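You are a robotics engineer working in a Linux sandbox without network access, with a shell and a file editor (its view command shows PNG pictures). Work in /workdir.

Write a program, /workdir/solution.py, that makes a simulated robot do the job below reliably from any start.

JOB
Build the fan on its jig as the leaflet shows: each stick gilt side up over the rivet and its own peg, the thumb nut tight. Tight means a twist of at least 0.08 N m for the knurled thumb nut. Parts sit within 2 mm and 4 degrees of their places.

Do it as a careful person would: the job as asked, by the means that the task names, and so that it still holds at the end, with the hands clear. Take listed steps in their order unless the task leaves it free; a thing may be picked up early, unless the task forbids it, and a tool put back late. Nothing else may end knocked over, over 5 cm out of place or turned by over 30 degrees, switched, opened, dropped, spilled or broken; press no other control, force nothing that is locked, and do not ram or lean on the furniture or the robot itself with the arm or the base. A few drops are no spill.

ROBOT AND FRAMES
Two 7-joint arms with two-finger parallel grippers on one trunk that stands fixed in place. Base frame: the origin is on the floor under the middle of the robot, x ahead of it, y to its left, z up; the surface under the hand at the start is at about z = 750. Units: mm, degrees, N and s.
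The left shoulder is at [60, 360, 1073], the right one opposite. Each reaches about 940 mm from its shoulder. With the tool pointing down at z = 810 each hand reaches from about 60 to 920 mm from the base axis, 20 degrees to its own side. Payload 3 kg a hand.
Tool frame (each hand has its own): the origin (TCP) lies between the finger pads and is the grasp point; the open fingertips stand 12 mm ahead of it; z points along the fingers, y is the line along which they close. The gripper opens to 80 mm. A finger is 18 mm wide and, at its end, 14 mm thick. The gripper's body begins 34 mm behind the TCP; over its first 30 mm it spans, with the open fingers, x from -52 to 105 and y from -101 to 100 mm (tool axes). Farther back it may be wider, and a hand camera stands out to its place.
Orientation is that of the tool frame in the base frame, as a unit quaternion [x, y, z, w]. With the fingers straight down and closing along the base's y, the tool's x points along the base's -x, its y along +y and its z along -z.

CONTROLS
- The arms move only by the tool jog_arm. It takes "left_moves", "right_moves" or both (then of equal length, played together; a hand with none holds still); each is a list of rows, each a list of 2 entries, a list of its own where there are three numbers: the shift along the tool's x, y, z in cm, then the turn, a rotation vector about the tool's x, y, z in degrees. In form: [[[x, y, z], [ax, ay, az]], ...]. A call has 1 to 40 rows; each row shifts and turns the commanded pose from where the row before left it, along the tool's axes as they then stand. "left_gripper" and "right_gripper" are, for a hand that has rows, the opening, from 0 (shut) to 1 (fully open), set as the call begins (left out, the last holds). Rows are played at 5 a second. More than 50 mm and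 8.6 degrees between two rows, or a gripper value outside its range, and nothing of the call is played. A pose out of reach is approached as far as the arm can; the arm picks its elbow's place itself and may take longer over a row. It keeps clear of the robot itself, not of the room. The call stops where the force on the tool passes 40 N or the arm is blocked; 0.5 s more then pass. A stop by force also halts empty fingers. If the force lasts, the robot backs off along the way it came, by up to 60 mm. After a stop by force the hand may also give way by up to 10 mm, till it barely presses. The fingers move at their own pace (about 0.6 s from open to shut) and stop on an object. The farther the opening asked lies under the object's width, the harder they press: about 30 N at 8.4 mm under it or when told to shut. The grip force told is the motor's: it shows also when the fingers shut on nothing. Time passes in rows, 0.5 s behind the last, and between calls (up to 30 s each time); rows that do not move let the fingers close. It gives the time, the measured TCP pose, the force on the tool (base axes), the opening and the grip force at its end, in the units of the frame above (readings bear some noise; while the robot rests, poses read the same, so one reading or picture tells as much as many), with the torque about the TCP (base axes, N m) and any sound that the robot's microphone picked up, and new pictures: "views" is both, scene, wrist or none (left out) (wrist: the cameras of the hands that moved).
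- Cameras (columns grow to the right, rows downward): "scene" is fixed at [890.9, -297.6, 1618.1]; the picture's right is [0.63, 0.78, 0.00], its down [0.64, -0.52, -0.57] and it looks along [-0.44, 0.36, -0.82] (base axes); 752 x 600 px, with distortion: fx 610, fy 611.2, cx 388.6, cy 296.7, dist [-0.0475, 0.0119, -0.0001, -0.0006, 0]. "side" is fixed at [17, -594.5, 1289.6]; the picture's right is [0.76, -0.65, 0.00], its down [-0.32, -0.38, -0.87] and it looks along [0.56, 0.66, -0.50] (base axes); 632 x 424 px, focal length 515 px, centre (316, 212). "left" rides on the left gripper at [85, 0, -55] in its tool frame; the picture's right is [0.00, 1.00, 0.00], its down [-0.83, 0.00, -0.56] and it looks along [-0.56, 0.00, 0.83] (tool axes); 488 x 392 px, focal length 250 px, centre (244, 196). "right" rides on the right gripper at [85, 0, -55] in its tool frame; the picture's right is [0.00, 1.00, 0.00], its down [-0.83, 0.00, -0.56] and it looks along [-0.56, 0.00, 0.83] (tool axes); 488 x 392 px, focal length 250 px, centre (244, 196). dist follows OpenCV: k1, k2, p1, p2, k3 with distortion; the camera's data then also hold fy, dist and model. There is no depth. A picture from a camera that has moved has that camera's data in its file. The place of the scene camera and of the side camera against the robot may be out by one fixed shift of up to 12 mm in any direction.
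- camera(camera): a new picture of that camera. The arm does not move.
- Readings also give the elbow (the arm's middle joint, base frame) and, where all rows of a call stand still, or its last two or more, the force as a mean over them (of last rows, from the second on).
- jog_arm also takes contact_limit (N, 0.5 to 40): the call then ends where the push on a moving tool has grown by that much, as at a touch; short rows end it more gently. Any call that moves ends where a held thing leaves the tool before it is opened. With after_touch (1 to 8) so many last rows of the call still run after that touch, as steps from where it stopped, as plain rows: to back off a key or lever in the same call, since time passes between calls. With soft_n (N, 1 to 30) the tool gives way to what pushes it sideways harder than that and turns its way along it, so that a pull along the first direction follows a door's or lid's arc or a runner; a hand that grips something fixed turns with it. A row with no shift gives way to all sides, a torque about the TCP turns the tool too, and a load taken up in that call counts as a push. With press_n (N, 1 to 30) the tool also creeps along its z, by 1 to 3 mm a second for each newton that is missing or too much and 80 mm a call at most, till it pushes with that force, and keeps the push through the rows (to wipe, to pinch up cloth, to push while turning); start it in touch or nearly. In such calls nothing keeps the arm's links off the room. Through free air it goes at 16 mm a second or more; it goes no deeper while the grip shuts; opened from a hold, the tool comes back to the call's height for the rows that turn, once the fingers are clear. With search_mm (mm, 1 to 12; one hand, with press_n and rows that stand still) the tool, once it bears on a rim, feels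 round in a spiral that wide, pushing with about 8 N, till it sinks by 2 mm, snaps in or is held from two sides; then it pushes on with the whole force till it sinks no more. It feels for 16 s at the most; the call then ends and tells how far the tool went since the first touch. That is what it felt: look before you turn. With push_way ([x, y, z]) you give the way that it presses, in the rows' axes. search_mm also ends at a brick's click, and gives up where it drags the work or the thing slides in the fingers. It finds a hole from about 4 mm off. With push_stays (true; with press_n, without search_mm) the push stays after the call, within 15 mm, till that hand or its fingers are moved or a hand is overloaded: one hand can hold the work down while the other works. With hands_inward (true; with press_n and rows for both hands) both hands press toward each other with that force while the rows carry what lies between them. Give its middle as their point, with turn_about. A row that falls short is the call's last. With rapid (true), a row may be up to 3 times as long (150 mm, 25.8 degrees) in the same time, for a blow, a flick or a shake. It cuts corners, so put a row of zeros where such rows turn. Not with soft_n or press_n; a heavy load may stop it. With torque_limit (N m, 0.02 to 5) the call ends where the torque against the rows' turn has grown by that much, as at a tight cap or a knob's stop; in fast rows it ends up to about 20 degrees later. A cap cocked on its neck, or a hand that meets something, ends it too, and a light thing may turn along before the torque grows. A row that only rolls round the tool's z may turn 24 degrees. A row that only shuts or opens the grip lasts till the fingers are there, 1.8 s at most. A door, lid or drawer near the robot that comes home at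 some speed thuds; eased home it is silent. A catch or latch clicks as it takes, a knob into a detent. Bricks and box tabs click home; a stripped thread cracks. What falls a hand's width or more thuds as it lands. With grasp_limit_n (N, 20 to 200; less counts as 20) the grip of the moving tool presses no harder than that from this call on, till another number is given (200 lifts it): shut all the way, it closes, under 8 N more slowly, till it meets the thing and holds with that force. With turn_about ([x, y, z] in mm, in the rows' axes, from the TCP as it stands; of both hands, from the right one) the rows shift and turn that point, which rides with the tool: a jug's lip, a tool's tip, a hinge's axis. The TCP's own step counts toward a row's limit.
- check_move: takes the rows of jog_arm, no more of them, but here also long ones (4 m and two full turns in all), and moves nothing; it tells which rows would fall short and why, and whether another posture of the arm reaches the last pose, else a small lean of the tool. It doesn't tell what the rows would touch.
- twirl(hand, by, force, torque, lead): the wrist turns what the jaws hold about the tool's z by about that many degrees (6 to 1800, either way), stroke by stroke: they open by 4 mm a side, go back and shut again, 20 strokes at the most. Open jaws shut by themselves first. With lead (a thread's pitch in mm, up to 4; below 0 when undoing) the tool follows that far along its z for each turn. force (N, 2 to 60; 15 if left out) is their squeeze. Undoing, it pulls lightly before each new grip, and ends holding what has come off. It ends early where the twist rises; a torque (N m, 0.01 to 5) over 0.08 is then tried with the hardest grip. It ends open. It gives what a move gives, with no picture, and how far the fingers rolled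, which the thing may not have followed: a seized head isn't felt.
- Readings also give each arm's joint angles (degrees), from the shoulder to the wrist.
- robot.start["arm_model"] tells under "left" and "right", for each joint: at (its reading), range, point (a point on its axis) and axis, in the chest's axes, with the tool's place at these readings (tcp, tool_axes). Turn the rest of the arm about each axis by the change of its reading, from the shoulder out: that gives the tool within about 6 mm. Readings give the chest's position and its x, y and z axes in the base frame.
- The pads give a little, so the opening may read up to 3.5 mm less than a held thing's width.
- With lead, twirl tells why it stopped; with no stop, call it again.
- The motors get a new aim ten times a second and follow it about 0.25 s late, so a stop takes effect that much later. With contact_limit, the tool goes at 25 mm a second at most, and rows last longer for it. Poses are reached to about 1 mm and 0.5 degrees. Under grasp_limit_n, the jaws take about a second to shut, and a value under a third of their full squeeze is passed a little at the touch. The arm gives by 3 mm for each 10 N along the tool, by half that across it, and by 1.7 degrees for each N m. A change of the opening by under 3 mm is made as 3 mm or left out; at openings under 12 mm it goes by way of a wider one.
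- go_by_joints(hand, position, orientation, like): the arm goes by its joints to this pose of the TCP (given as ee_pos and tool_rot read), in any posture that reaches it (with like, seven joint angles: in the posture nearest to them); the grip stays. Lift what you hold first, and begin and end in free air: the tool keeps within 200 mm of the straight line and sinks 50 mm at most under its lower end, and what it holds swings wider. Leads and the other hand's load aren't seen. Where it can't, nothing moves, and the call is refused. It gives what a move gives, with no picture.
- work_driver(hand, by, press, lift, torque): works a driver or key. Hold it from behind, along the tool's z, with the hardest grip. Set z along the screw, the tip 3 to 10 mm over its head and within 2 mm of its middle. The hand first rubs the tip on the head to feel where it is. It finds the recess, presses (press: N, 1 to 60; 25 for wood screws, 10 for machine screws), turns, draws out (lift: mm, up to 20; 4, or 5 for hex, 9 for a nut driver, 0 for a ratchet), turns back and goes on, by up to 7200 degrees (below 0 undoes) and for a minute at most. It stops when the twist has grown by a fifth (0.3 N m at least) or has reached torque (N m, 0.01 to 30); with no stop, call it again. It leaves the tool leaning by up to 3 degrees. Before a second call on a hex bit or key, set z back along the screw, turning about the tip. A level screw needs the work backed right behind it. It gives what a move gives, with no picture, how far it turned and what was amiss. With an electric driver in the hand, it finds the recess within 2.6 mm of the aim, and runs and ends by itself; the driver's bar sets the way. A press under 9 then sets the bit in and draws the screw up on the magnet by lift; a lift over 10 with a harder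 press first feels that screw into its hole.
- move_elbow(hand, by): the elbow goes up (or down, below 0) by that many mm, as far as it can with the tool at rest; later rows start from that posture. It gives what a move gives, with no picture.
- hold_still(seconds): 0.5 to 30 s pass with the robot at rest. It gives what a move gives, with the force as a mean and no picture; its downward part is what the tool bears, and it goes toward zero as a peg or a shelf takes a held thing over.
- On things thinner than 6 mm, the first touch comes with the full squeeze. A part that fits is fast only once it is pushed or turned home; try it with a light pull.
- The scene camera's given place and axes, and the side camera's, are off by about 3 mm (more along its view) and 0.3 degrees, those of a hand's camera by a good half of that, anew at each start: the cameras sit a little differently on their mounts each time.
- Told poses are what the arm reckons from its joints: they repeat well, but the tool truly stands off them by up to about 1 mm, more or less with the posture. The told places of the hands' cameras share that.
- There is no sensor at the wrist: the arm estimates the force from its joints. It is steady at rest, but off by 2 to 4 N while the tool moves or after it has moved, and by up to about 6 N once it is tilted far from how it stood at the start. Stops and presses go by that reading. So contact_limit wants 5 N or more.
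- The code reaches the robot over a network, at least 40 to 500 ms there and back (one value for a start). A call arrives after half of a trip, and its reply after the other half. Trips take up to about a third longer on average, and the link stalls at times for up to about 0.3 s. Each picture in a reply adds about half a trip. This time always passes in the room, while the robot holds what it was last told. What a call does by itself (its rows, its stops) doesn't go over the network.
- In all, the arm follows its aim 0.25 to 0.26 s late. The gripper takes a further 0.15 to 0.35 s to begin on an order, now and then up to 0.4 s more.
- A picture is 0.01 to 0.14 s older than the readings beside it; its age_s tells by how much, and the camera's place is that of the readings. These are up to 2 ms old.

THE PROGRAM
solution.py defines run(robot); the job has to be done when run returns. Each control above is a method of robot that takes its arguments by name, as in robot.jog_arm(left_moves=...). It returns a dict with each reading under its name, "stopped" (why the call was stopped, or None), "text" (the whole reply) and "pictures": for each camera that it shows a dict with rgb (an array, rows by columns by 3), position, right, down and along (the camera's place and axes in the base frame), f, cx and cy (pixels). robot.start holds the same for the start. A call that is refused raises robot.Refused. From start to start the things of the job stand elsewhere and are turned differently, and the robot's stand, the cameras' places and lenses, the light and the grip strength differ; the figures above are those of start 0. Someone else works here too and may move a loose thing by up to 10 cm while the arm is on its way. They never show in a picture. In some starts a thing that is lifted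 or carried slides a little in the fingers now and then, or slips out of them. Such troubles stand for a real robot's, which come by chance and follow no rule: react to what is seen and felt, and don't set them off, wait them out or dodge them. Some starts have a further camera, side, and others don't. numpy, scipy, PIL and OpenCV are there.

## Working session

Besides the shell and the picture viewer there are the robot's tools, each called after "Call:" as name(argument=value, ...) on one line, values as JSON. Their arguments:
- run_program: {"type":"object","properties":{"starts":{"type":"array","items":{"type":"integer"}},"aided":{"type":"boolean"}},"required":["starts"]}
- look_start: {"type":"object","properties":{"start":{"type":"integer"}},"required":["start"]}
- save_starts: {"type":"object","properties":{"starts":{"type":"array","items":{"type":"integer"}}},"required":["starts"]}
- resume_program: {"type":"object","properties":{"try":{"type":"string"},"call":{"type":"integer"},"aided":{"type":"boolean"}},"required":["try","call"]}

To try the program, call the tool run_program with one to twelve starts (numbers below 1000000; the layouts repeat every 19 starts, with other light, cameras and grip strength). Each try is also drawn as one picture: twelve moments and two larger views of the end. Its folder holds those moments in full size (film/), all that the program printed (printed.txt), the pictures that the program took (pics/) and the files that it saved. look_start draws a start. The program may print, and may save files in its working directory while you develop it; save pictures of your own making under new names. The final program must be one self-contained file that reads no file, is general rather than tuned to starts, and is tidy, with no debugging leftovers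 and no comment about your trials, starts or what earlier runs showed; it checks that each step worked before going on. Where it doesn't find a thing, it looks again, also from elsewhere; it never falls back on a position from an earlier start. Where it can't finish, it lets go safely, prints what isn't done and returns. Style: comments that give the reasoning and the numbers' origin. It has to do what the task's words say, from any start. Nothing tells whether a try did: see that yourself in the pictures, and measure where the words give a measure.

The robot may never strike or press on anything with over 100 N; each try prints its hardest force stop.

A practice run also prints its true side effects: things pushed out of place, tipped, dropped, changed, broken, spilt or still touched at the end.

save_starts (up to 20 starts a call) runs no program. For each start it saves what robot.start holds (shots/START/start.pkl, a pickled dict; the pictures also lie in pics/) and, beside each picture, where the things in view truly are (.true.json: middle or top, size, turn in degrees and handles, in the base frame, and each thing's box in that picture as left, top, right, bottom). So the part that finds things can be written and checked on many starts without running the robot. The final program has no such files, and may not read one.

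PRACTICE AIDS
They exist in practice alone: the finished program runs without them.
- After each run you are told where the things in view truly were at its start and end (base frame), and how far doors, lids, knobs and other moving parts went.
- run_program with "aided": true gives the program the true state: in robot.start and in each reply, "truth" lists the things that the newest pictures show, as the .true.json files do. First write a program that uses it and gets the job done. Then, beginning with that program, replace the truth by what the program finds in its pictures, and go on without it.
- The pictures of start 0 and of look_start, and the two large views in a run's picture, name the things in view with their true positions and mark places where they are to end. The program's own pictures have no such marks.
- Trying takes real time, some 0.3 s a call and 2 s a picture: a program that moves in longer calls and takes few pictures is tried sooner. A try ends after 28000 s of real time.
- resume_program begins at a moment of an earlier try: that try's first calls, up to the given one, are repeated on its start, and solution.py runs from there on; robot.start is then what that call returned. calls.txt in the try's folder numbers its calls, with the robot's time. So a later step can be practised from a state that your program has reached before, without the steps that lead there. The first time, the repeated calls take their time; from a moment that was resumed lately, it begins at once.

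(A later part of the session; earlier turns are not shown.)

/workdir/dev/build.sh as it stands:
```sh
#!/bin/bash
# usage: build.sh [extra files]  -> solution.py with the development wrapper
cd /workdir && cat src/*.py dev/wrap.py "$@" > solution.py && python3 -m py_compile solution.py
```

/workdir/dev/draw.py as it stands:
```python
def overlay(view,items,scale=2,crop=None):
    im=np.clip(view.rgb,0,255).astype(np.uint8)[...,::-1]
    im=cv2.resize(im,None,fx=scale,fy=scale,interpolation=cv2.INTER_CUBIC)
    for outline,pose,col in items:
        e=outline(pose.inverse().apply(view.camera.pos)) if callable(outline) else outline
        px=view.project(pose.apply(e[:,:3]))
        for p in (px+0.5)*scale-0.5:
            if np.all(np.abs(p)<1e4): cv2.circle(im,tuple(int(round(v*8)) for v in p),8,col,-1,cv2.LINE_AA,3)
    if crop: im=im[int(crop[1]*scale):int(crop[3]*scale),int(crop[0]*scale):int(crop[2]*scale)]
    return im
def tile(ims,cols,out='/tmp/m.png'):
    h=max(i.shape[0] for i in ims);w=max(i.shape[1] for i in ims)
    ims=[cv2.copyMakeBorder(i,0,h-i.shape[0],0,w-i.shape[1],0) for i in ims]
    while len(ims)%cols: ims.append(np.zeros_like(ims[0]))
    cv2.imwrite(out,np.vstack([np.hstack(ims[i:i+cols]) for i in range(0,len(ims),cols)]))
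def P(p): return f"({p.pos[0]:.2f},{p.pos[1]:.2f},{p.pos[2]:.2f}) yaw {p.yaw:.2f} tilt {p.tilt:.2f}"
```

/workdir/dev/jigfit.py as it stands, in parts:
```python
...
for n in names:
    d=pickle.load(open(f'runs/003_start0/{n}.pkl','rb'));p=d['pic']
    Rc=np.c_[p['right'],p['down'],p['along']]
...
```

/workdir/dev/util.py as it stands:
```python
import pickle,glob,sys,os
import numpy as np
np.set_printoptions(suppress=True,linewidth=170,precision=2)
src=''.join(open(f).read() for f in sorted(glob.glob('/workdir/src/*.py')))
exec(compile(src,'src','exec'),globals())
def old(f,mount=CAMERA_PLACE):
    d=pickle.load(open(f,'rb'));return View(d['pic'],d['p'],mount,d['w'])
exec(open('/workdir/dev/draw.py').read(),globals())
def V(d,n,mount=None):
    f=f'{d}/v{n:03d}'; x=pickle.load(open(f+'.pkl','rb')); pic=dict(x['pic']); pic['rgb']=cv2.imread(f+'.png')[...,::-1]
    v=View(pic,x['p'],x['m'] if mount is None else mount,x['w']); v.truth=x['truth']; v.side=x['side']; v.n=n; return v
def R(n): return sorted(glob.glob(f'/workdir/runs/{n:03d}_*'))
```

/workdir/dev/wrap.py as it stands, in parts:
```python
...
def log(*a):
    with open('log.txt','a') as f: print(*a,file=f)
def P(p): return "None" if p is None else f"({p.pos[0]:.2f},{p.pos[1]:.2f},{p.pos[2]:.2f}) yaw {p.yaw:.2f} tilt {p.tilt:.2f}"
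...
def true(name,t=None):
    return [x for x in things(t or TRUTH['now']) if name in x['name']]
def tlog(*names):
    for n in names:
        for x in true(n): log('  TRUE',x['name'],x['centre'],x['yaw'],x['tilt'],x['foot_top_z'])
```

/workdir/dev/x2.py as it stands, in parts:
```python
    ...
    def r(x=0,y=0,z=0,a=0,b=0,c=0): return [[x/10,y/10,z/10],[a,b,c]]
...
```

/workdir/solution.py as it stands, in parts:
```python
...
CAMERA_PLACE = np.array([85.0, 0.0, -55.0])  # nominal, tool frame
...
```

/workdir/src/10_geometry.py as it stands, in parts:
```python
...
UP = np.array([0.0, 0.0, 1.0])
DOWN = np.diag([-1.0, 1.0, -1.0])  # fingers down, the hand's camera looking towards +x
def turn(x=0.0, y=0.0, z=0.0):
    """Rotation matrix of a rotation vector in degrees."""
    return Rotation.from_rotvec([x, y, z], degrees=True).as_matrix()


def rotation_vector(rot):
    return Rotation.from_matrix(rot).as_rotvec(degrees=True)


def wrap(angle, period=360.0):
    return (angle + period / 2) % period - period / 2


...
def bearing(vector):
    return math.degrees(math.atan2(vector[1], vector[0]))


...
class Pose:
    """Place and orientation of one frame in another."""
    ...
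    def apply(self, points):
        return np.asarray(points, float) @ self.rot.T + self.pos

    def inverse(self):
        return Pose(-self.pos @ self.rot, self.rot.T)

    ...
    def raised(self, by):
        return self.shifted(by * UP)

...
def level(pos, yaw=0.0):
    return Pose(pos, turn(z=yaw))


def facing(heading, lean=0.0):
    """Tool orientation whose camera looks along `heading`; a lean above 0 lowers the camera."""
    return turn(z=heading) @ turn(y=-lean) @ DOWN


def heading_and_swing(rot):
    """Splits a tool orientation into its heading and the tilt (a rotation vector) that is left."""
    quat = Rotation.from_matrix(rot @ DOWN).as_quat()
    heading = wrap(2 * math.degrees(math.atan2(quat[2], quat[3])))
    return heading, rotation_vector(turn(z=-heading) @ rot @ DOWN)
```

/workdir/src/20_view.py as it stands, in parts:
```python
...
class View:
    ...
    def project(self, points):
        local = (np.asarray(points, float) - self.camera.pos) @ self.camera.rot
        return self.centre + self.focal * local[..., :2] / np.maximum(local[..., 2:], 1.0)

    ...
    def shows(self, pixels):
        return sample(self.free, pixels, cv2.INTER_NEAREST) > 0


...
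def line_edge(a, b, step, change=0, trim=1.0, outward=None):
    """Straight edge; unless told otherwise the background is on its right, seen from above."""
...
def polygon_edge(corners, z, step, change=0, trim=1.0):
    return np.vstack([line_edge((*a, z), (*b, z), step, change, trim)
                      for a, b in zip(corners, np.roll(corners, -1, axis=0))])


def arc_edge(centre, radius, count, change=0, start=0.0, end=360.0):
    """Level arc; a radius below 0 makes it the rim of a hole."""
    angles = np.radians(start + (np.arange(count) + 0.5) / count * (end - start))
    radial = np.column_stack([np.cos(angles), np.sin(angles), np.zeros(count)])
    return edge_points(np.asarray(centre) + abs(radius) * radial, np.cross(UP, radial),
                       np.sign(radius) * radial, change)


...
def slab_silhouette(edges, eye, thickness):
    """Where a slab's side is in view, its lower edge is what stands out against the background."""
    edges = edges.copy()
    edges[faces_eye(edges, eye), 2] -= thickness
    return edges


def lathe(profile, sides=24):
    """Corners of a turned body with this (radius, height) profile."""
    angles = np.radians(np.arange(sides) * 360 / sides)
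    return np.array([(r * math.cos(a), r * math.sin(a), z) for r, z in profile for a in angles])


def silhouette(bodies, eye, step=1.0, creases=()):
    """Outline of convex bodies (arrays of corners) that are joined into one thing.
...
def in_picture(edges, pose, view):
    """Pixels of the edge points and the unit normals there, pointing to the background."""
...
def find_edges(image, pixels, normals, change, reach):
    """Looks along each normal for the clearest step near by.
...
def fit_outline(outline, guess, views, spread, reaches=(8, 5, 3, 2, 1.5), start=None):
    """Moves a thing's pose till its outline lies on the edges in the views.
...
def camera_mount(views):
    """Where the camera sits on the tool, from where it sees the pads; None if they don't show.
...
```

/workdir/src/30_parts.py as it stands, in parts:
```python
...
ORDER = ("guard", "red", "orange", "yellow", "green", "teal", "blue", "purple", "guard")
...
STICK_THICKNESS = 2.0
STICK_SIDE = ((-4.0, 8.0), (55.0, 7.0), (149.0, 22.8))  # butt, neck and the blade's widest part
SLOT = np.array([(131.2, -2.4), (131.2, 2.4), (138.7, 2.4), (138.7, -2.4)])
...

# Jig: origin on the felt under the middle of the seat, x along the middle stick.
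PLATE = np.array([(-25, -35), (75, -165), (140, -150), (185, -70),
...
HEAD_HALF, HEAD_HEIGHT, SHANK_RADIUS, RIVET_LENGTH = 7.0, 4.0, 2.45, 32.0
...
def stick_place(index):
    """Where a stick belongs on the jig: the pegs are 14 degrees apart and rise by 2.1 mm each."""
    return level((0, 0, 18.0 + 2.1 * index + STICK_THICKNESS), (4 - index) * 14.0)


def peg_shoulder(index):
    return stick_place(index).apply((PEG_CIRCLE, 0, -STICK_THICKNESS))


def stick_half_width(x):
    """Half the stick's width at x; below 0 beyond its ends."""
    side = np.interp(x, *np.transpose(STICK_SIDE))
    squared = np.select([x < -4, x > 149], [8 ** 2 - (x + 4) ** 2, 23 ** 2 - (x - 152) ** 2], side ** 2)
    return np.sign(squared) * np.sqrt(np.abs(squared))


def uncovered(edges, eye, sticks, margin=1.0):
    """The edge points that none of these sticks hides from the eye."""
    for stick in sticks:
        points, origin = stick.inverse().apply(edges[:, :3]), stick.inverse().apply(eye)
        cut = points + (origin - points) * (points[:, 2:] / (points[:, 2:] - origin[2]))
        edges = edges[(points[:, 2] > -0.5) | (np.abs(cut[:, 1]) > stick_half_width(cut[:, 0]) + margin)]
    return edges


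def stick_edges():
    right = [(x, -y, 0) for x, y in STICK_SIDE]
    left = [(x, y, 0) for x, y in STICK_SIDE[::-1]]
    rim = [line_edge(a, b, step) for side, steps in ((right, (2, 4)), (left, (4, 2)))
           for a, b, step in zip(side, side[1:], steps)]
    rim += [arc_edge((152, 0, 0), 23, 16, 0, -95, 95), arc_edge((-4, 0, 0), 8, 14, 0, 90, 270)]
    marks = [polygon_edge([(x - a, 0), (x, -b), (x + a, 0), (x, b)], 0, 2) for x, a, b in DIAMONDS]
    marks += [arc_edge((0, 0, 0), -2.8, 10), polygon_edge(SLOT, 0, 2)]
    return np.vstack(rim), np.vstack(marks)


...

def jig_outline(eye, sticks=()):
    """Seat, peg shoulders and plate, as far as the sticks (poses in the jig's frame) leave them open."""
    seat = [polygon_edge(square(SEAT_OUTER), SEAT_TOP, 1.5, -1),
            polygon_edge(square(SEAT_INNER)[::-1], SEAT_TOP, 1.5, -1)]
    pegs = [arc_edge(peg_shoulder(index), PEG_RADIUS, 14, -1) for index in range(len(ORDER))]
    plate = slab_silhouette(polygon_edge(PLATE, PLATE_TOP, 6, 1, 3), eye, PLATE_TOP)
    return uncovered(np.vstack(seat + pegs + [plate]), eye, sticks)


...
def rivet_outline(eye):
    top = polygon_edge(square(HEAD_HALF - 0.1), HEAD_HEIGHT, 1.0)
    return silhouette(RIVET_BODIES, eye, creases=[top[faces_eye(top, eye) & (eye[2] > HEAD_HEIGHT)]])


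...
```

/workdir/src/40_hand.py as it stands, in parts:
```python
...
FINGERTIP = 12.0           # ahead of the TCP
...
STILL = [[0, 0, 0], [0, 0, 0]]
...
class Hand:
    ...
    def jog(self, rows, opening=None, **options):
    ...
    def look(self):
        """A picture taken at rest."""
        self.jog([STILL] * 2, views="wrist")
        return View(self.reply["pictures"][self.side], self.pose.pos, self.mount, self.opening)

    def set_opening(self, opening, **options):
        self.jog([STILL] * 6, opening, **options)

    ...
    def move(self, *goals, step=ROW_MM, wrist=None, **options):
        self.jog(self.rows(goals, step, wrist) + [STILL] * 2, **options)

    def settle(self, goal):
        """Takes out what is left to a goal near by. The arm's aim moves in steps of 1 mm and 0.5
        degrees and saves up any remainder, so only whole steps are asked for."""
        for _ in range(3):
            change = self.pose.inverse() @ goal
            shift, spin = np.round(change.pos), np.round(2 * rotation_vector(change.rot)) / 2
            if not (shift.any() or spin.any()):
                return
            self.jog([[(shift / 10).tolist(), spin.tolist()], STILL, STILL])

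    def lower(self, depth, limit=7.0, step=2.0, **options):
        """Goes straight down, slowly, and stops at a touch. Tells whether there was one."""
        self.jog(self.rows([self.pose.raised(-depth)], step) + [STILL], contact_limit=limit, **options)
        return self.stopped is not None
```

View /tmp/m.png

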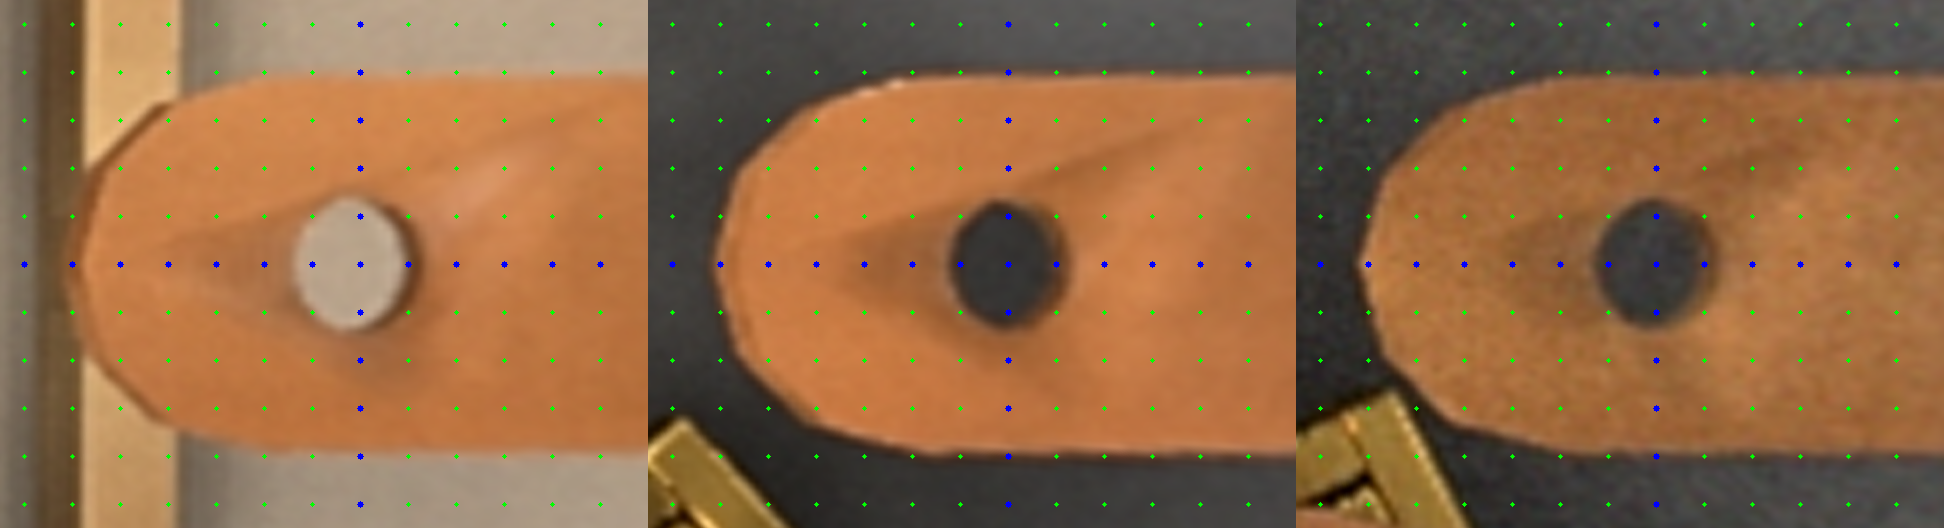

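```bash
cd /workdir && cat > /tmp/t.py <<'EOF'
exec(open('/workdir/dev/util.py').read())
d=R(8)[0]
g=Pose((44,0,7),DOWN).inverse()
sets=[]
for a,b in ((9,10),(17,18),(24,25)):
    vb=V(d,b); sets.append(([V(d,a),vb],vb.tool@g))
for n in (11,12,19,20,26,27):
    v=V(d,n); sets.append(([v],v.tool@g))
dd='runs/003_start0/'; m=camera_mount([old(dd+'st0.pkl')])
for n,x in (('st0',408),('st0',473),('st1',343),('st1',408)):
    sets.append(([old(dd+n+'.pkl',m)],level((x,-196+81.5,772),-90)))
names='hole w0 w55 xw ww s0 s1 sw d0 a0 b0 d1 a1 b1 d2 a2 b2 d3 a3 b3 xn'.split()
x0=np.array([2.7,8,7,152,23,131.2,138.7,2.4,70.3,4,2.9,81.5,5,4.2,94.9,6.6,5.4,111.1,8.3,7,55])
def edges(x):
    hole,w0,w55,xw,ww,s0,s1,sw=x[:8]; xn=x[20]
    butt=[(-4+8*math.cos(math.radians(a)),w0*math.sin(math.radians(a))) for a in range(90,271,30)]
    tip=[(xw+(175-xw)*math.cos(math.radians(a)),ww*math.sin(math.radians(a))) for a in np.arange(-90,91,15)]
    poly=butt+[(xn,-w55)]+tip+[(xn,w55)]
    cnt=[3]*6+[24,24]+[2]*12+[24,24]
    def L(a,b,c,tr):
        a=np.array([*a,0.]);b=np.array([*b,0.]);return line_edge(a,b,(np.linalg.norm(b-a)-2*tr)/c,0,tr)
    rim=[L(a,b,c,.5) for a,b,c in zip(poly,poly[1:]+poly[:1],cnt)]
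    sl=[(s0,-sw),(s0,sw),(s1,sw),(s1,-sw)]
    rim+=[arc_edge((0,0,0),-hole,16)]+[L(a,b,2,1) for a,b in zip(sl,sl[1:]+sl[:1])]
    marks=[]
    for k in range(4):
        c,a,b=x[8+3*k:11+3*k]; q=[(c-a,0),(c,-b),(c+a,0),(c,b)]
        marks+=[L(p,r,2+k,1.2) for p,r in zip(q,q[1:]+q[:1])]
    marks.append(L((xn,-6),(xn,6),5,0))
    return np.vstack(rim),np.vstack(marks)
x=x0.copy()
for it in range(3):
    rim,marks=edges(x); o=lambda eye: np.vstack([slab_silhouette(rim,eye,2),marks])
    poses=[];obs=[]
    for vs,gs in sets:
        p,s=fit_outline(o,gs,vs,(3,3,3,2,2,2)); poses.append(p)
        for v in vs:
            eye=p.inverse().apply(v.camera.pos); e=o(eye); px,n=in_picture(e,p,v); off,c=find_edges(v.rgb,px,n,e[:,9],1.5)
            ok=v.shows(px+2*n)&v.shows(px-2*n)&np.isfinite(off); obs.append((len(poses)-1,v,e[:,2],ok,(px+off[:,None]*n)[ok],n[ok],c[ok]))
    def f(y):
        e=np.vstack(edges(y[:21])); r=[(y[:21]-x0)*.3]
        for i,v,z,ok,fo,n,c in obs:
            q=y[22+6*i:28+6*i]; p=poses[i]@Pose(q[:3],turn(*q[3:])); pts=e[:,:3].copy(); pts[:,2]=z
            r.append(np.sum((v.project(p.apply(pts[ok]))-fo)*n,1)-y[21]*c)
        return np.concatenate(r)
    sol=least_squares(f,np.r_[x,0,np.zeros(6*len(sets))],loss='cauchy',f_scale=.4,max_nfev=8); x=sol.x[:21]
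    print(dict(zip(names,x.round(2).tolist())),sol.x[21].round(2),np.median(np.abs(sol.fun)).round(3))
for i,(vs,gs) in enumerate(sets):
    q=sol.x[22+6*i:28+6*i]; p=poses[i]@Pose(q[:3],turn(*q[3:])); h=vs[-1].tool.inverse()@p
    print(getattr(vs[-1],'n',''),h.pos,h.apply((44,0,0)),rotation_vector(DOWN@h.rot),P(p))
EOF
python3 /tmp/t.py
```

```text
{'hole': 2.9, 'w0': 8.07, 'w55': 7.08, 'xw': 152.16, 'ww': 23.01, 's0': 130.99, 's1': 138.36, 'sw': 2.43, 'd0': 70.29, 'a0': 3.31, 'b0': 2.79, 'd1': 81.52, 'a1': 4.66, 'b1': 3.96, 'd2': 94.85, 'a2': 6.34, 'b2': 5.36, 'd3': 111.02, 'a3': 8.26, 'b3': 6.86, 'xn': 54.74} 0.22 0.16
{'hole': 2.93, 'w0': 8.08, 'w55': 7.1, 'xw': 152.19, 'ww': 23.0, 's0': 131.09, 's1': 138.25, 'sw': 2.43, 'd0': 70.42, 'a0': 3.39, 'b0': 2.75, 'd1': 81.66, 'a1': 4.66, 'b1': 3.96, 'd2': 94.98, 'a2': 6.33, 'b2': 5.36, 'd3': 111.14, 'a3': 8.27, 'b3': 6.85, 'xn': 54.83} 0.21 0.149
{'hole': 2.93, 'w0': 8.08, 'w55': 7.1, 'xw': 152.18, 'ww': 23.0, 's0': 131.1, 's1': 138.38, 'sw': 2.44, 'd0': 70.46, 'a0': 3.39, 'b0': 2.75, 'd1': 81.7, 'a1': 4.65, 'b1': 3.96, 'd2': 95.02, 'a2': 6.33, 'b2': 5.35, 'd3': 111.18, 'a3': 8.26, 'b3': 6.85, 'xn': 54.86} 0.23 0.148
10 [43.49  0.28  8.58] [-0.51  0.23  8.46] [-0.01 -0.16 -0.06] (372.82,265.19,771.15) yaw 90.07 tilt 0.05
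18 [43.82 -0.19  7.34] [-0.18 -0.25  7.73] [ 0.16  0.52 -0.07] (537.90,-163.98,772.76) yaw -89.96 tilt 0.51
25 [43.99  0.64  7.51] [-0.01  0.68  7.92] [-0.45  0.53  0.06] (502.95,265.14,772.11) yaw 90.06 tilt 0.48
11 [43.53 -0.01  8.33] [-0.47  0.04  8.26] [ 0.04 -0.1   0.06] (372.64,264.58,830.91) yaw 90.22 tilt 0.17
12 [43.71 -0.01  8.09] [-0.29 -0.01  8.1 ] [-0.1  0.   0. ] (433.63,36.27,811.76) yaw 56.10 tilt 0.37
19 [43.52  0.02  7.81] [-0.48 -0.09  7.96] [ 0.18  0.2  -0.15] (537.08,-163.55,831.75) yaw -90.05 tilt 0.56
20 [43.72  0.    7.47] [-0.28 -0.06  7.73] [ 0.32  0.34 -0.08] (431.04,31.99,810.34) yaw 42.31 tilt 0.61
26 [43.67 -0.18  7.8 ] [-0.33  0.05  8.03] [-0.23  0.29  0.31] (503.29,265.21,831.27) yaw 90.82 tilt 0.63
27 [43.88 -0.16  7.38] [-0.12  0.01  7.76] [-0.08  0.5   0.22] (424.33,28.75,812.17) yaw 27.75 tilt 0.26
 [59.96 80.95 96.55] [60.09 36.95 96.7 ] [ 27.77 -27.56 -87.1 ] (408.19,-115.09,771.56) yaw -90.22 tilt 1.34
 [ 5.95 80.81 60.39] [ 6.01 36.81 60.48] [ 26.71 -26.58 -87.21] (473.18,-115.20,771.39) yaw -90.09 tilt 0.07
 [59.49 81.56 97.42] [59.76 37.56 97.24] [ 27.6  -28.13 -87.1 ] (343.07,-115.00,771.07) yaw -90.14 tilt 1.19
 [ 5.8  81.39 60.59] [ 5.98 37.39 60.49] [ 26.82 -27.13 -87.23] (408.18,-115.16,771.14) yaw -90.11 tilt 0.07
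```

```bash
cd /workdir && python3 - <<'EOF'
s=open('src/30_parts.py').read()
a=s.index('STICK_SIDE =');b=s.index('# Jig: origin')
s=s[:a]+'''HOLE_RADIUS, NECK = 2.95, 55.0  # the blade begins at the neck
STICK_SIDE = np.array([(-12.0, 0.0), (-10.93, 4.02), (-8.0, 6.97), (-4.0, 8.05), (NECK, 7.07)]
                      + [(152 + 23 * math.sin(a), 23 * math.cos(a)) for a in np.radians(range(0, 91, 15))])
SLOT = np.array([(131.2, -2.45), (131.2, 2.45), (138.5, 2.45), (138.5, -2.45)])
DIAMONDS = ((70.45, 3.4, 2.75), (81.7, 4.65, 3.95), (95.0, 6.35, 5.35), (111.2, 8.25, 6.85))  # x, half sizes

'''+s[b:]
a=s.index('def stick_half_width');b=s.index('def uncovered')
s=s[:a]+'''def within_stick(points, margin=0.0):
    """Which points, given in a stick's frame, lie over or under it."""
    x = points[..., 0]
    return ((np.abs(points[..., 1]) < np.interp(x, *STICK_SIDE.T) + margin)
            & (x > STICK_SIDE[0, 0] - margin) & (x < STICK_SIDE[-1, 0] + margin))


'''+s[b:]
s=s.replace("(np.abs(cut[:, 1]) > stick_half_width(cut[:, 0]) + margin)]","~within_stick(cut, margin)]")
a=s.index('def stick_edges');b=s.index('def jig_outline')
s=s[:a]+'''STICK_CORNERS = np.vstack([STICK_SIDE * [1, -1], STICK_SIDE[-2:0:-1]])
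STICK_RIMS = np.vstack([polygon_edge(STICK_CORNERS, 0, 2.5, trim=0.0), polygon_edge(SLOT, 0, 2.0),
                        arc_edge((0, 0, 0), -HOLE_RADIUS, 16)])
STICK_GILT = np.vstack([polygon_edge([(x - a, 0), (x, -b), (x + a, 0), (x, b)], 0, 1.5)
                        for x, a, b in DIAMONDS])


def stick_outline(eye):
    return np.vstack([slab_silhouette(STICK_RIMS, eye, STICK_THICKNESS), STICK_GILT])


'''+s[b:]
open('src/30_parts.py','w').write(s)
EOF
cat > /tmp/t.py <<'EOF'
exec(open('/workdir/dev/util.py').read())
d=R(8)[0]; ims=[]
g=Pose((44,0,7),DOWN).inverse()
for n in (10,11,12,13,18,19,20,21,25,26,27,28):
    v=V(d,n)
    p,s=fit_outline(stick_outline,v.tool@g,[v],(2,2,2,2,2,2)); h=v.tool.inverse()@p
    print(n,h.pos,h.apply((44,0,0)),rotation_vector(DOWN@h.rot),round(s,2),'swell',DBG['x'][6].round(2),'rms',np.median(np.abs(DBG['r'])).round(2))
for n,cov in ((8,[]),(12,[]),(23,[0,1]),(27,[0,1])):
    v=V(d,n)
    cov=[stick_place(k) for k in cov]
    if n in (12,27): cov.append(level((413,50,760)).inverse()@v.tool@g)
    j,s=fit_outline(lambda e:jig_outline(e,cov),level((413,50,760)),[v],(3,3,2,.2,.2,1)); print(n,P(j),s)
    o=lambda e: uncovered(rivet_outline(e),e,[c.raised(-14) for c in cov])
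    r,s=fit_outline(o,j@Pose((0,0,14)),[v],(.7,.7,.05,.05,.05,2),(3,2,1.5)); print('   rivet',P(j.inverse()@r),s)
    x,y=v.project(r.apply((0,0,20))).astype(int); v.rgb=v.rgb*1.3
    ims.append(overlay(v,[(o,r,(0,255,0))],6,(x-35,y-45,x+35,y+35)))
tile(ims,4)
EOF
python3 /tmp/t.py
```

```text
10 [43.68  0.27  8.39] [-0.32  0.23  8.32] [-0.24 -0.09 -0.06] 0.95 swell 0.32 rms 0.13
11 [43.68 -0.01  8.11] [-0.32  0.04  8.1 ] [ 0.13 -0.01  0.07] 0.99 swell 0.25 rms 0.12
12 [43.82 -0.01  7.87] [-0.18 -0.01  7.95] [-0.09  0.1   0.  ] 0.99 swell 0.16 rms 0.09
13 [43.79 -0.01  7.35] [-0.2   0.02  8.1 ] [0.04 0.97 0.05] 0.97 swell 0.19 rms 0.13
18 [42.93 -0.11  7.6 ] [-1.07 -0.18  8.01] [ 0.26  0.53 -0.09] 0.95 swell 0.5 rms 0.15
19 [43.6   0.02  7.68] [-0.4  -0.09  7.87] [ 0.24  0.25 -0.14] 0.97 swell 0.36 rms 0.12
20 [43.82  0.    7.25] [-0.18 -0.06  7.59] [ 0.28  0.44 -0.08] 0.96 swell 0.21 rms 0.12
21 [43.77 -0.    7.29] [-0.23 -0.06  7.63] [ 0.14  0.43 -0.07] 0.95 swell 0.19 rms 0.16
25 [43.    0.77  8.05] [-1.    0.83  8.38] [-0.28  0.43  0.08] 0.97 swell 0.5 rms 0.14
26 [43.75 -0.18  7.66] [-0.25  0.06  7.93] [-0.35  0.35  0.31] 0.99 swell 0.25 rms 0.16
27 [43.99 -0.15  7.16] [-0.    0.01  7.62] [-0.02  0.59  0.21] 0.98 swell 0.03 rms 0.12
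28 [43.91 -0.13  7.26] [-0.09  0.01  7.72] [-0.15  0.6   0.18] 0.99 swell 0.03 rms 0.14
8 (412.89,49.98,759.57) yaw 0.18 tilt 0.16 0.9344978165938864
   rivet (0.07,-0.01,14.00) yaw 0.48 tilt 0.02 0.7741935483870968
12 (413.57,50.58,759.28) yaw 0.04 tilt 0.23 0.9027027027027027
   rivet (-0.03,-0.09,14.00) yaw -1.12 tilt 0.02 0.7830188679245284
23 (413.00,50.38,760.53) yaw -0.05 tilt 0.12 0.9135802469135802
   rivet (0.37,0.36,14.00) yaw -1.82 tilt 0.01 0.6470588235294118
27 (413.51,50.43,759.50) yaw 0.06 tilt 0.25 0.91875
   rivet (0.22,0.46,14.00) yaw -0.18 tilt 0.01 0.75
```

View /tmp/m.png

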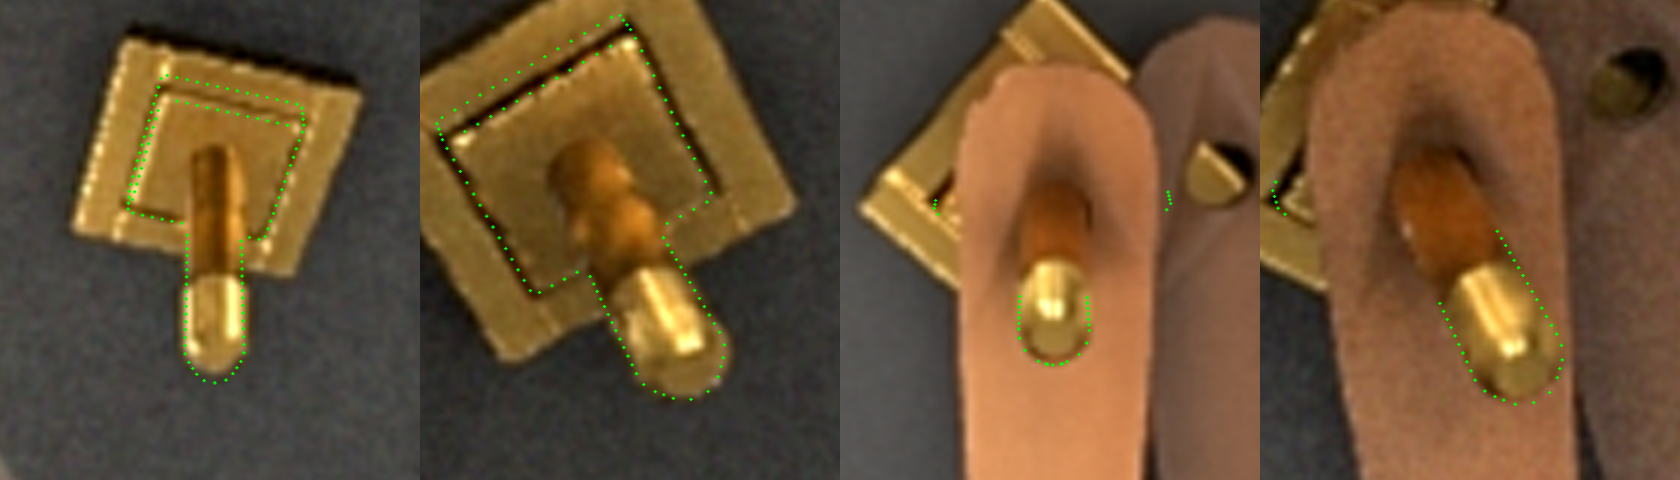

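```bash
cd /workdir && cat >> src/30_parts.py <<'EOF'


def shank_outline(eye, foot):
    """The part of the rivet's shank that stands above the height `foot`."""
    body = lathe(((SHANK_RADIUS, foot), (SHANK_RADIUS, 30.0), (1.5, RIVET_LENGTH)))
    edges = silhouette([body], eye, 0.5)
    return edges[edges[:, 2] > foot + 0.5]
EOF
cat > dev/xc.py <<'EOF'
GR=Pose((44,0,FINGERTIP-2-3),DOWN)
def seat_rivet(H,jig,T0):
    r=true('rivet',T0)[0]; riv=level((*r['centre'][:2],r['foot_top_z'][0]+1),r['yaw'])
    hd=-30*H.sign
    H.move(Pose(riv.pos+(0,0,150),facing(hd)),Pose(riv.pos+(0,0,60),facing(hd)),wrist=-45,opening=40)
    v=H.look(); H.mount=camera_mount([v]); log('mount',H.mount); v=H.look()
    riv,s=fit_outline(rivet_outline,riv,[v],(3,3,.3,.1,.1,4)); log('rivet',P(riv),s); tlog('rivet')
    g=Pose(riv.apply((0,0,28)),facing(hd))
    H.move(g.raised(20)); H.settle(g.raised(20)); H.lower(20)
    H.set_opening(0)
    held=H.pose.inverse()@riv
    seat=jig@Pose((0,0,14)); k=round(wrap(riv.yaw-seat.yaw,360)/90); seat=seat@level((0,0,0),90*k)
    goal=seat@held.inverse(); goal=Pose(goal.pos,facing(heading_and_swing(goal.rot)[0]))
    H.move(g.raised(50),goal.raised(35)); v=H.look()
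    jig,s=fit_outline(jig_outline,jig,[v],(3,3,1.5,.2,.2,2)); log('jig',P(jig),s)
    p,s=fit_outline(rivet_outline,v.tool@held,[v],(1,1,.3,.3,.3,4),(4,2,1.5)); log('held',P(v.tool.inverse()@p),s); held=v.tool.inverse()@p
    seat=jig@level((0,0,14),90*k)
    goal=seat@held.inverse(); rot=facing(heading_and_swing(goal.rot)[0]); goal=Pose(seat.pos-rot@held.pos,rot)
    H.move(goal.raised(6)); H.settle(goal.raised(6)); log('err',P(seat.inverse()@H.pose@held))
    t=H.lower(8); log('RIVET touch',t,'err',P(seat.inverse()@H.pose@held))
    H.set_opening(30); H.move(H.pose.raised(40)); H.look(); tlog('rivet','jig')
    return jig
def pick(H,st,far=True):
    g=st@GR
    if far:
        H.move(H.pose.raised(max(0,860-H.pose.pos[2])),g.raised(80),g.raised(48),wrist=-45,opening=34)
        v=H.look()
        if H.mount is CAMERA_PLACE: H.mount=camera_mount([v]); log('mount',H.mount); v=H.look()
        st,s=fit_outline(stick_outline,st,[v],(4,4,1.5,.5,.5,2)); log('stick',P(st),s)
        st=level(st.apply((44,0,0)),st.yaw)@Pose((-44,0,0))
        g=st@GR
    H.move(g.raised(12)); H.lower(H.pose.pos[2]-g.pos[2])
    H.set_opening(0)
    held=H.pose.inverse()@st
    H.move(g.raised(10),step=5);H.move(g.raised(60))
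    return st,held
def refit(H,v,held,sp=(2,2,2,2,2,2)):
    best=None
    for pitch in (0,4,8):
        st=v.tool@held@Pose((44,0,0),turn(y=pitch))@Pose((-44,0,0))
        p,s=fit_outline(stick_outline,st,[v],sp)
        if best is None or s>best[1]: best=p,s
        if s>.9: break
    return v.tool.inverse()@best[0],best[1]
def pitch(held): return rotation_vector(DOWN@held.rot)[1]
def start(robot):
    L,Rr=Hand(robot,'left'),Hand(robot,'right')
    T0=robot.start['truth']
    j=true('jig',T0)[0]; jig=level((j['centre'][0],j['centre'][1],760),j['yaw']+90)@Pose((-80,0,0))
    return L,Rr,T0,jig
EOF
cat > dev/x3.py <<'EOF'
def run(robot):
    L,Rr,T0,jig=start(robot)
    Rr.move(Pose((450,-300,1000),facing(0)))
    H=L
    jig=seat_rivet(H,jig,T0)
    t=[x for x in true('guard',T0) if x['centre'][1]>200][0]
    st0=level((*t['centre'][:2],772),t['yaw'])@Pose((-81.5,0,0))
    st0,held=pick(H,st0)
    i=0
    for dx,dy in [(0,0),(-1,0),(1,0),(0,1),(0,-1),(-2,0),(0,0),(-.5,.5),(.5,-.5),(1.5,0),(0,1.5),(-1,-1),(-1.5,0),(1,1)]:
        place=jig@stick_place(i)
        hov=Pose((*place.apply((0,-25,0))[:2],jig.pos[2]+53),place.rot)
        H.move(H.pose.raised(max(0,hov.pos[2]+9-H.pose.pos[2])),hov@held.inverse(),wrist=-45)
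        v=H.look(); held,s=refit(H,v,held); log('held',P(held),pitch(held),s)
        cov=[jig.inverse()@v.tool@held]
        jig,s=fit_outline(lambda e:jig_outline(e,cov),jig,[v],(3,3,1.5,.1,.1,1)); log('jig',P(jig),s)
        riv,s=fit_outline(lambda e:shank_outline(e,18),jig@Pose((0,0,14)),[v],(.7,.7,.05,.05,.05,.05),(3,2,1.5)); log('rivet',P(jig.inverse()@riv),s)
        tip=level(riv.apply((0,0,32)),place.yaw)
        above=tip@Pose((dx,dy,4.5))
        H.move(above@held.inverse()); H.settle(above@held.inverse()); e0=(tip.inverse()@H.pose@held).pos
        H.look()
        t=H.lower(7.5,limit=5,step=1.5); e1=(tip.inverse()@H.pose@held).pos
        v=H.look(); h2,s=refit(H,v,held)
        log('TRIAL',v.n,(dx,dy),e0,e1,'touch',t,'pivot',round(pitch(h2)-pitch(held),1),'now',(tip.inverse()@v.tool@h2).pos,round(s,2),true('rivet')[0]['tilt'] if true('rivet') else None)
        held=h2
        H.move(H.pose.raised(11),step=4)
        if abs(pitch(held))>3:
            g=st0@held.inverse()
            H.move(H.pose.raised(20),g.raised(60),g.raised(8),wrist=-45); H.lower(7); H.set_opening(30)
            st0,held=pick(H,st0)
    H.move(H.pose.raised(40))
EOF
dev/build.sh dev/xc.py dev/x3.py
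```

```text
(no output)
```

Call:
run_program(starts=[3], aided=true)

```text
start 3: the program ran to its end; ended at 344 s after 222 calls; force stops 0; side effects: fan stick0 is still touched; picture: runs/010_start3/film.png
truly, at the start (base frame, mm): fan jig middle [493.0, 50.0, 780.0], turned -90.0 degrees; fan rivet middle [350.0, 96.0, 775.0], turned -46.0 degrees; fan guard stick middle [373.0, 347.0, 770.0], turned 90.0 degrees; red fan stick middle [538.0, -246.0, 770.0], turned -90.0 degrees; orange fan stick middle [503.0, 347.0, 770.0], turned 90.0 degrees; yellow fan stick middle [343.0, -246.0, 770.0], turned -90.0 degrees; green fan stick middle [603.0, -246.0, 770.0], turned -90.0 degrees; teal fan stick middle [438.0, 347.0, 770.0], turned 90.0 degrees; blue fan stick middle [408.0, -246.0, 770.0], turned -90.0 degrees; purple fan stick middle [568.0, 347.0, 770.0], turned 90.0 degrees; fan guard stick middle [473.0, -246.0, 770.0], turned -90.0 degrees; knurled thumb nut middle [321.0, 207.0, 766.0], turned 154.0 degrees; fan leaflet middle [782.0, 14.0, 883.0], turned -93.0 degrees; fan kit board middle [468.0, 50.0, 759.0], turned -90.0 degrees
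truly, at the end (base frame, mm): fan jig middle [493.0, 50.0, 780.0], turned -90.0 degrees; fan rivet middle [413.0, 50.0, 789.0], turned 0.0 degrees; fan guard stick middle [374.0, 347.0, 870.0], turned 90.0 degrees; red fan stick middle [538.0, -246.0, 770.0], turned -90.0 degrees; orange fan stick middle [503.0, 347.0, 770.0], turned 90.0 degrees; yellow fan stick middle [343.0, -246.0, 770.0], turned -90.0 degrees; green fan stick middle [603.0, -246.0, 770.0], turned -90.0 degrees; teal fan stick middle [438.0, 347.0, 770.0], turned 90.0 degrees; blue fan stick middle [408.0, -246.0, 770.0], turned -90.0 degrees; purple fan stick middle [568.0, 347.0, 770.0], turned 90.0 degrees; fan guard stick middle [473.0, -246.0, 770.0], turned -90.0 degrees; knurled thumb nut middle [321.0, 207.0, 766.0], turned 154.0 degrees; fan kit board middle [468.0, 50.0, 759.0], turned -90.0 degrees
```

```bash
cd /workdir && grep -E "^(TRIAL|RIVET|rivet|held|jig)" runs/010_start3/log.txt | cut -c1-170
```

```text
rivet (349.79,96.19,759.70) yaw -44.73 tilt 0.01 0.928
jig (413.49,50.16,759.72) yaw 0.02 tilt 0.19 0.9851301115241635
held (-0.14,0.12,28.35) yaw -165.00 tilt 179.61 0.971830985915493
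RIVET touch True err (0.10,0.32,-0.07) yaw 0.04 tilt 0.54
held (44.09,-0.07,7.13) yaw 179.87 tilt 179.79 0.21041987437145765 0.9550561797752809
jig (413.20,50.49,759.53) yaw 0.03 tilt 0.21 0.9459459459459459
rivet (0.23,-0.39,14.00) yaw 0.00 tilt 0.00 0.8805970149253731
TRIAL 8 (0, 0) [-0.02 -0.05  4.13] [-0.13  0.11 -2.97] touch False pivot -0.0 now [-0.16  0.1  -2.92] 0.94 0
held (44.17,-0.07,7.14) yaw 179.91 tilt 179.78 0.18276034228365712 0.9943820224719101
jig (413.25,50.66,759.51) yaw 0.02 tilt 0.23 0.9347826086956522
rivet (0.22,-0.38,14.00) yaw -0.00 tilt 0.00 0.7761194029850746
TRIAL 11 (-1, 0) [-0.62 -0.33  4.7 ] [-0.76 -0.3  -3.2 ] touch False pivot 0.0 now [-0.4  -0.26 -3.19] 0.95 0
held (44.07,0.00,7.13) yaw 179.97 tilt 179.77 0.223055447079818 0.9662921348314607
jig (413.15,50.39,759.56) yaw 0.03 tilt 0.24 0.9513513513513514
rivet (0.23,-0.33,14.00) yaw -0.00 tilt 0.00 0.835820895522388
TRIAL 14 (1, 0) [ 1.03 -0.9   4.43] [ 0.62 -1.18 -3.07] touch False pivot 4.9 now [ 1.01 -1.33  0.23] 0.97 1
held (44.62,0.03,7.49) yaw -179.96 tilt 179.64 0.015164781993557596 0.9887640449438202
jig (413.20,50.51,759.47) yaw 0.03 tilt 0.27 0.9351351351351351
rivet (0.18,-0.48,14.00) yaw 0.00 tilt 0.00 0.9253731343283582
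TRIAL 18 (0, 1) [0.12 0.84 4.5 ] [ 0.17  0.76 -2.8 ] touch False pivot 0.1 now [ 0.14  0.62 -2.47] 0.97 0
held (44.69,-0.01,7.27) yaw -179.99 tilt 179.82 0.13556589852068227 0.9830508474576272
jig (413.32,50.30,759.65) yaw 0.02 tilt 0.30 0.9459459459459459
rivet (0.30,-0.51,14.00) yaw -0.00 tilt 0.01 0.8059701492537313
TRIAL 21 (0, -1) [-0.02 -1.83  4.18] [-0.22 -1.94 -2.22] touch False pivot 7.4 now [ 0.17 -1.87  2.26] 0.98 0
held (43.92,-0.11,6.58) yaw 179.84 tilt 179.87 0.13184355237857856 0.9775280898876404
jig (413.26,50.37,759.67) yaw 0.04 tilt 0.28 0.9402173913043478
rivet (0.34,-0.44,14.00) yaw -0.00 tilt 0.00 0.9402985074626866
TRIAL 25 (-2, 0) [-1.43  0.17  4.94] [-2.1   0.57 -0.72] touch True pivot 5.8 now [-1.67  0.61  2.78] 0.98 0
held (43.73,0.13,7.24) yaw -179.85 tilt 179.87 0.03281271753153042 0.9550561797752809
jig (413.49,50.60,759.63) yaw 0.04 tilt 0.24 0.9567567567567568
rivet (0.57,-0.46,14.00) yaw -0.00 tilt 0.01 0.7014925373134329
TRIAL 29 (0, 0) [-0.18  0.21  4.52] [-0.23 -0.07 -2.88] touch False pivot -0.0 now [-0.26 -0.01 -2.86] 0.96 0
held (43.68,0.10,7.28) yaw -179.89 tilt 179.92 0.03296684305211591 0.9662921348314607
jig (413.32,50.47,759.55) yaw 0.05 tilt 0.25 0.9728260869565217
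rivet (0.19,-0.34,14.00) yaw 0.00 tilt 0.00 0.8805970149253731
TRIAL 32 (-0.5, 0.5) [-0.25  0.28  4.15] [-0.47  0.37 -3.35] touch False pivot 0.0 now [-0.42  0.33 -3.31] 0.95 0
held (43.67,0.04,7.29) yaw -179.93 tilt 179.92 0.041932645124726844 0.9606741573033708
jig (413.26,50.36,759.55) yaw 0.02 tilt 0.26 0.9456521739130435
rivet (0.31,-0.51,14.00) yaw -0.00 tilt 0.00 0.8805970149253731
TRIAL 35 (0.5, -0.5) [ 1.07 -0.93  4.69] [ 0.77 -1.   -3.25] touch False pivot 3.1 now [ 0.82 -1.07 -1.31] 0.96 1
held (43.82,0.07,6.67) yaw -179.91 tilt 179.68 0.3120620983391107 0.9719101123595506
jig (413.41,50.31,759.71) yaw 0.05 tilt 0.25 0.9402173913043478
rivet (0.06,-0.14,14.00) yaw -0.00 tilt 0.01 0.8507462686567164
TRIAL 39 (1.5, 0) [2.35 0.07 4.54] [ 2.38 -0.02 -2.15] touch False pivot 6.5 now [ 2.87 -0.09  1.73] 0.96 0
held (44.07,-0.04,5.95) yaw 179.90 tilt 179.69 0.29399224590602974 0.9888888888888889
jig (413.32,50.59,759.47) yaw 0.02 tilt 0.25 0.9239130434782609
rivet (0.20,-0.17,14.00) yaw 0.00 tilt 0.00 0.7910447761194029
TRIAL 43 (0, 1.5) [0.28 1.7  5.01] [ 0.06  0.72 -0.25] touch False pivot 4.4 now [0.19 0.87 2.31] 0.98 1
held (44.53,0.05,5.89) yaw -179.92 tilt 179.66 0.3394660877718168 0.9662921348314607
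jig (413.53,50.32,759.61) yaw 0.03 tilt 0.26 0.9675675675675676
rivet (0.42,-0.47,14.00) yaw -0.00 tilt 0.01 0.6865671641791045
TRIAL 47 (-1, -1) [-1.26 -1.01  5.16] [-1.1  -0.76 -2.7 ] touch False pivot 0.3 now [-1.08 -0.88 -2.53] 0.96 1
held (44.61,0.05,5.54) yaw -179.94 tilt 179.30 0.6970316170689488 0.9550561797752809
jig (413.20,50.65,759.56) yaw 0.03 tilt 0.26 0.9505494505494505
rivet (0.19,-0.51,14.00) yaw 0.00 tilt 0.00 0.8656716417910447
TRIAL 50 (-1.5, 0) [-1.81 -0.01  4.3 ] [-2.1  -0.46 -3.38] touch False pivot -0.1 now [-1.86 -0.56 -3.49] 0.96 2
held (44.57,0.01,5.73) yaw -179.95 tilt 179.39 0.6069182742793094 0.9662921348314607
jig (413.22,50.57,759.61) yaw 0.03 tilt 0.25 0.9027027027027027
rivet (0.64,-0.02,14.00) yaw 0.00 tilt 0.01 0.7424242424242424
TRIAL 53 (1, 1) [1.35 1.06 4.96] [ 1.09  0.89 -1.51] touch False pivot 5.9 now [1.36 0.96 2.23] 0.95 2
```

```bash
cd /workdir && python3 - <<'EOF'
s=open('src/40_hand.py').read()
a=s.index('    def settle');b=s.index('    def lower')
s=s[:a]+'''    def settle(self, goal, point=(0, 0, 0), tolerance=0.3):
        """Takes out what is left to a goal near by, for a point that is given in the tool frame.

        The arm's aim moves in steps of 1 mm and 0.5 degrees and saves up any remainder, so only whole
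        steps are asked for. Steps out and back with the hand rolled in between make the fractions.
        """
        roll = 8.0
        for _ in range(5):
            change = self.pose.inverse() @ goal
            spin = np.round(2 * rotation_vector(change.rot) * 0.85) / 2  # up to 0.3 degrees may stay
            shift = change.apply(point) - turn(*spin) @ point
            if np.hypot(*shift[:2]) < tolerance and abs(shift[2]) < 0.8 and not spin.any():
                return
            whole = np.round(shift)
            out = np.round(np.cross(shift - whole, UP) / math.sin(math.radians(roll)))
            steps = [((0, 0, 0), spin), (whole - out, (0, 0, 0))]
            if out.any():
                steps += [((0, 0, 0), (0, 0, roll)), (out, (0, 0, 0)), ((0, 0, 0), (0, 0, -roll))]
            self.jog([[(np.array(by) / 10).tolist(), list(map(float, about))] for by, about in steps]
                     + [STILL] * 2)

'''+s[b:]
open('src/40_hand.py','w').write(s)
EOF
cat >> dev/xc.py <<'EOF'
def lay(H,jig,i,held):
    place=jig@stick_place(i)
    hov=Pose((*place.apply((0,-25,0))[:2],jig.pos[2]+53),place.rot)
    H.move((hov@held.inverse()).raised(15),hov@held.inverse(),wrist=-45)
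    v=H.look(); held,s=refit(H,v,held); log('held',P(held),pitch(held),s)
    cov=[stick_place(k) for k in range(i)]+[jig.inverse()@v.tool@held]
    jig,s=fit_outline(lambda e:jig_outline(e,cov),jig,[v],(3,3,1.5,.1,.1,1)); log('jig',P(jig),s)
    riv,s=fit_outline(lambda e:shank_outline(e,max(18,6+2.1*i)),jig@Pose((0,0,14)),[v],(.7,.7,.05,.05,.05,.05),(3,2,1.5)); log('rivet',P(jig.inverse()@riv),s)
    place=jig@stick_place(i)
    tip=level(riv.apply((0,0,32)),bearing(jig.apply(peg_shoulder(i))-riv.pos))
    above=tip@Pose((-.2,0,4.5))
    H.move(above@held.inverse()); t0=H.reply['time_s']; H.settle(above@held.inverse(),held.pos); e0=tip.inverse()@H.pose@held; t0=H.reply['time_s']-t0
    t=H.lower((H.pose@held).pos[2]-place.pos[2]-3.3,limit=6); e1=tip.inverse()@H.pose@held
    v=H.look(); h2,s=refit(H,v,held)
    log('TRIAL',i,v.n,'settle',round(t0,1),P(e0),e1.pos,'touch',t,'pivot',round(pitch(h2)-pitch(held),1),'now',(place.inverse()@v.tool@h2).pos,round(s,2))
    H.set_opening(26); H.move(H.pose.raised(40),step=15)
    v=H.look(); p,s=fit_outline(stick_outline,place,[v],(2,2,2,2,2,2)); log('placed',P(place.inverse()@p),s); tlog('rivet',ORDER[i])
    return jig
def build(robot):
    L,Rr,T0,jig=start(robot)
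    Rr.move(Pose((450,-300,1000),facing(0)))
    H=L
    jig=seat_rivet(H,jig,T0)
    cy=true('board',T0)[0]['centre'][1]
    for i,name in enumerate(ORDER):
        t=[x for x in true(name,T0) if name!='guard' or (x['centre'][1]>cy)==(i==0)][0]
        st=level((*t['centre'][:2],772),t['yaw'])@Pose((-81.5,0,0))
        other=H; H=L if t['centre'][1]>cy else Rr
        if H is not other: other.move(other.pose.raised(100),Pose((450,other.sign*350,1000),facing(0)),wrist=-45)
        st,held=pick(H,st)
        jig=lay(H,jig,i,held)
    H.move(H.pose.raised(100),Pose((450,H.sign*350,1000),facing(0)),wrist=-45)
    log('BUILT',P(jig))
    return L,Rr,T0,jig
EOF
cat > dev/x4.py <<'EOF'
def run(robot):
    build(robot)
EOF
dev/build.sh dev/xc.py dev/x4.py
```

```text
(no output)
```

Call:
run_program(starts=[3], aided=true)

```text
start 3: the program ran to its end; ended at 381 s after 197 calls; force stops 0; side effects: none; picture: runs/011_start3/film.png
truly, at the start (base frame, mm): fan jig middle [493.0, 50.0, 780.0], turned -90.0 degrees; fan rivet middle [350.0, 96.0, 775.0], turned -46.0 degrees; fan guard stick middle [373.0, 347.0, 770.0], turned 90.0 degrees; red fan stick middle [538.0, -246.0, 770.0], turned -90.0 degrees; orange fan stick middle [503.0, 347.0, 770.0], turned 90.0 degrees; yellow fan stick middle [343.0, -246.0, 770.0], turned -90.0 degrees; green fan stick middle [603.0, -246.0, 770.0], turned -90.0 degrees; teal fan stick middle [438.0, 347.0, 770.0], turned 90.0 degrees; blue fan stick middle [408.0, -246.0, 770.0], turned -90.0 degrees; purple fan stick middle [568.0, 347.0, 770.0], turned 90.0 degrees; fan guard stick middle [473.0, -246.0, 770.0], turned -90.0 degrees; knurled thumb nut middle [321.0, 207.0, 766.0], turned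 154.0 degrees; fan leaflet middle [782.0, 14.0, 883.0], turned -93.0 degrees; fan kit board middle [468.0, 50.0, 759.0], turned -90.0 degrees
truly, at the end (base frame, mm): fan jig middle [493.0, 50.0, 780.0], turned -90.0 degrees; fan rivet middle [413.0, 51.0, 789.0], turned 0.0 degrees; fan guard stick middle [458.0, 118.0, 779.0], turned 56.0 degrees; red fan stick middle [474.0, 105.0, 781.0], turned 42.0 degrees; orange fan stick middle [485.0, 89.0, 783.0], turned 28.0 degrees; yellow fan stick middle [492.0, 70.0, 785.0], turned 14.0 degrees; green fan stick middle [495.0, 51.0, 787.0], turned 0.0 degrees; teal fan stick middle [492.0, 31.0, 789.0], turned -14.0 degrees; blue fan stick middle [485.0, 12.0, 791.0], turned -28.0 degrees; purple fan stick middle [474.0, -4.0, 793.0], turned -42.0 degrees; fan guard stick middle [458.0, -17.0, 795.0], turned -56.0 degrees; knurled thumb nut middle [321.0, 207.0, 766.0], turned 154.0 degrees; fan kit board middle [468.0, 50.0, 759.0], turned -90.0 degrees
```

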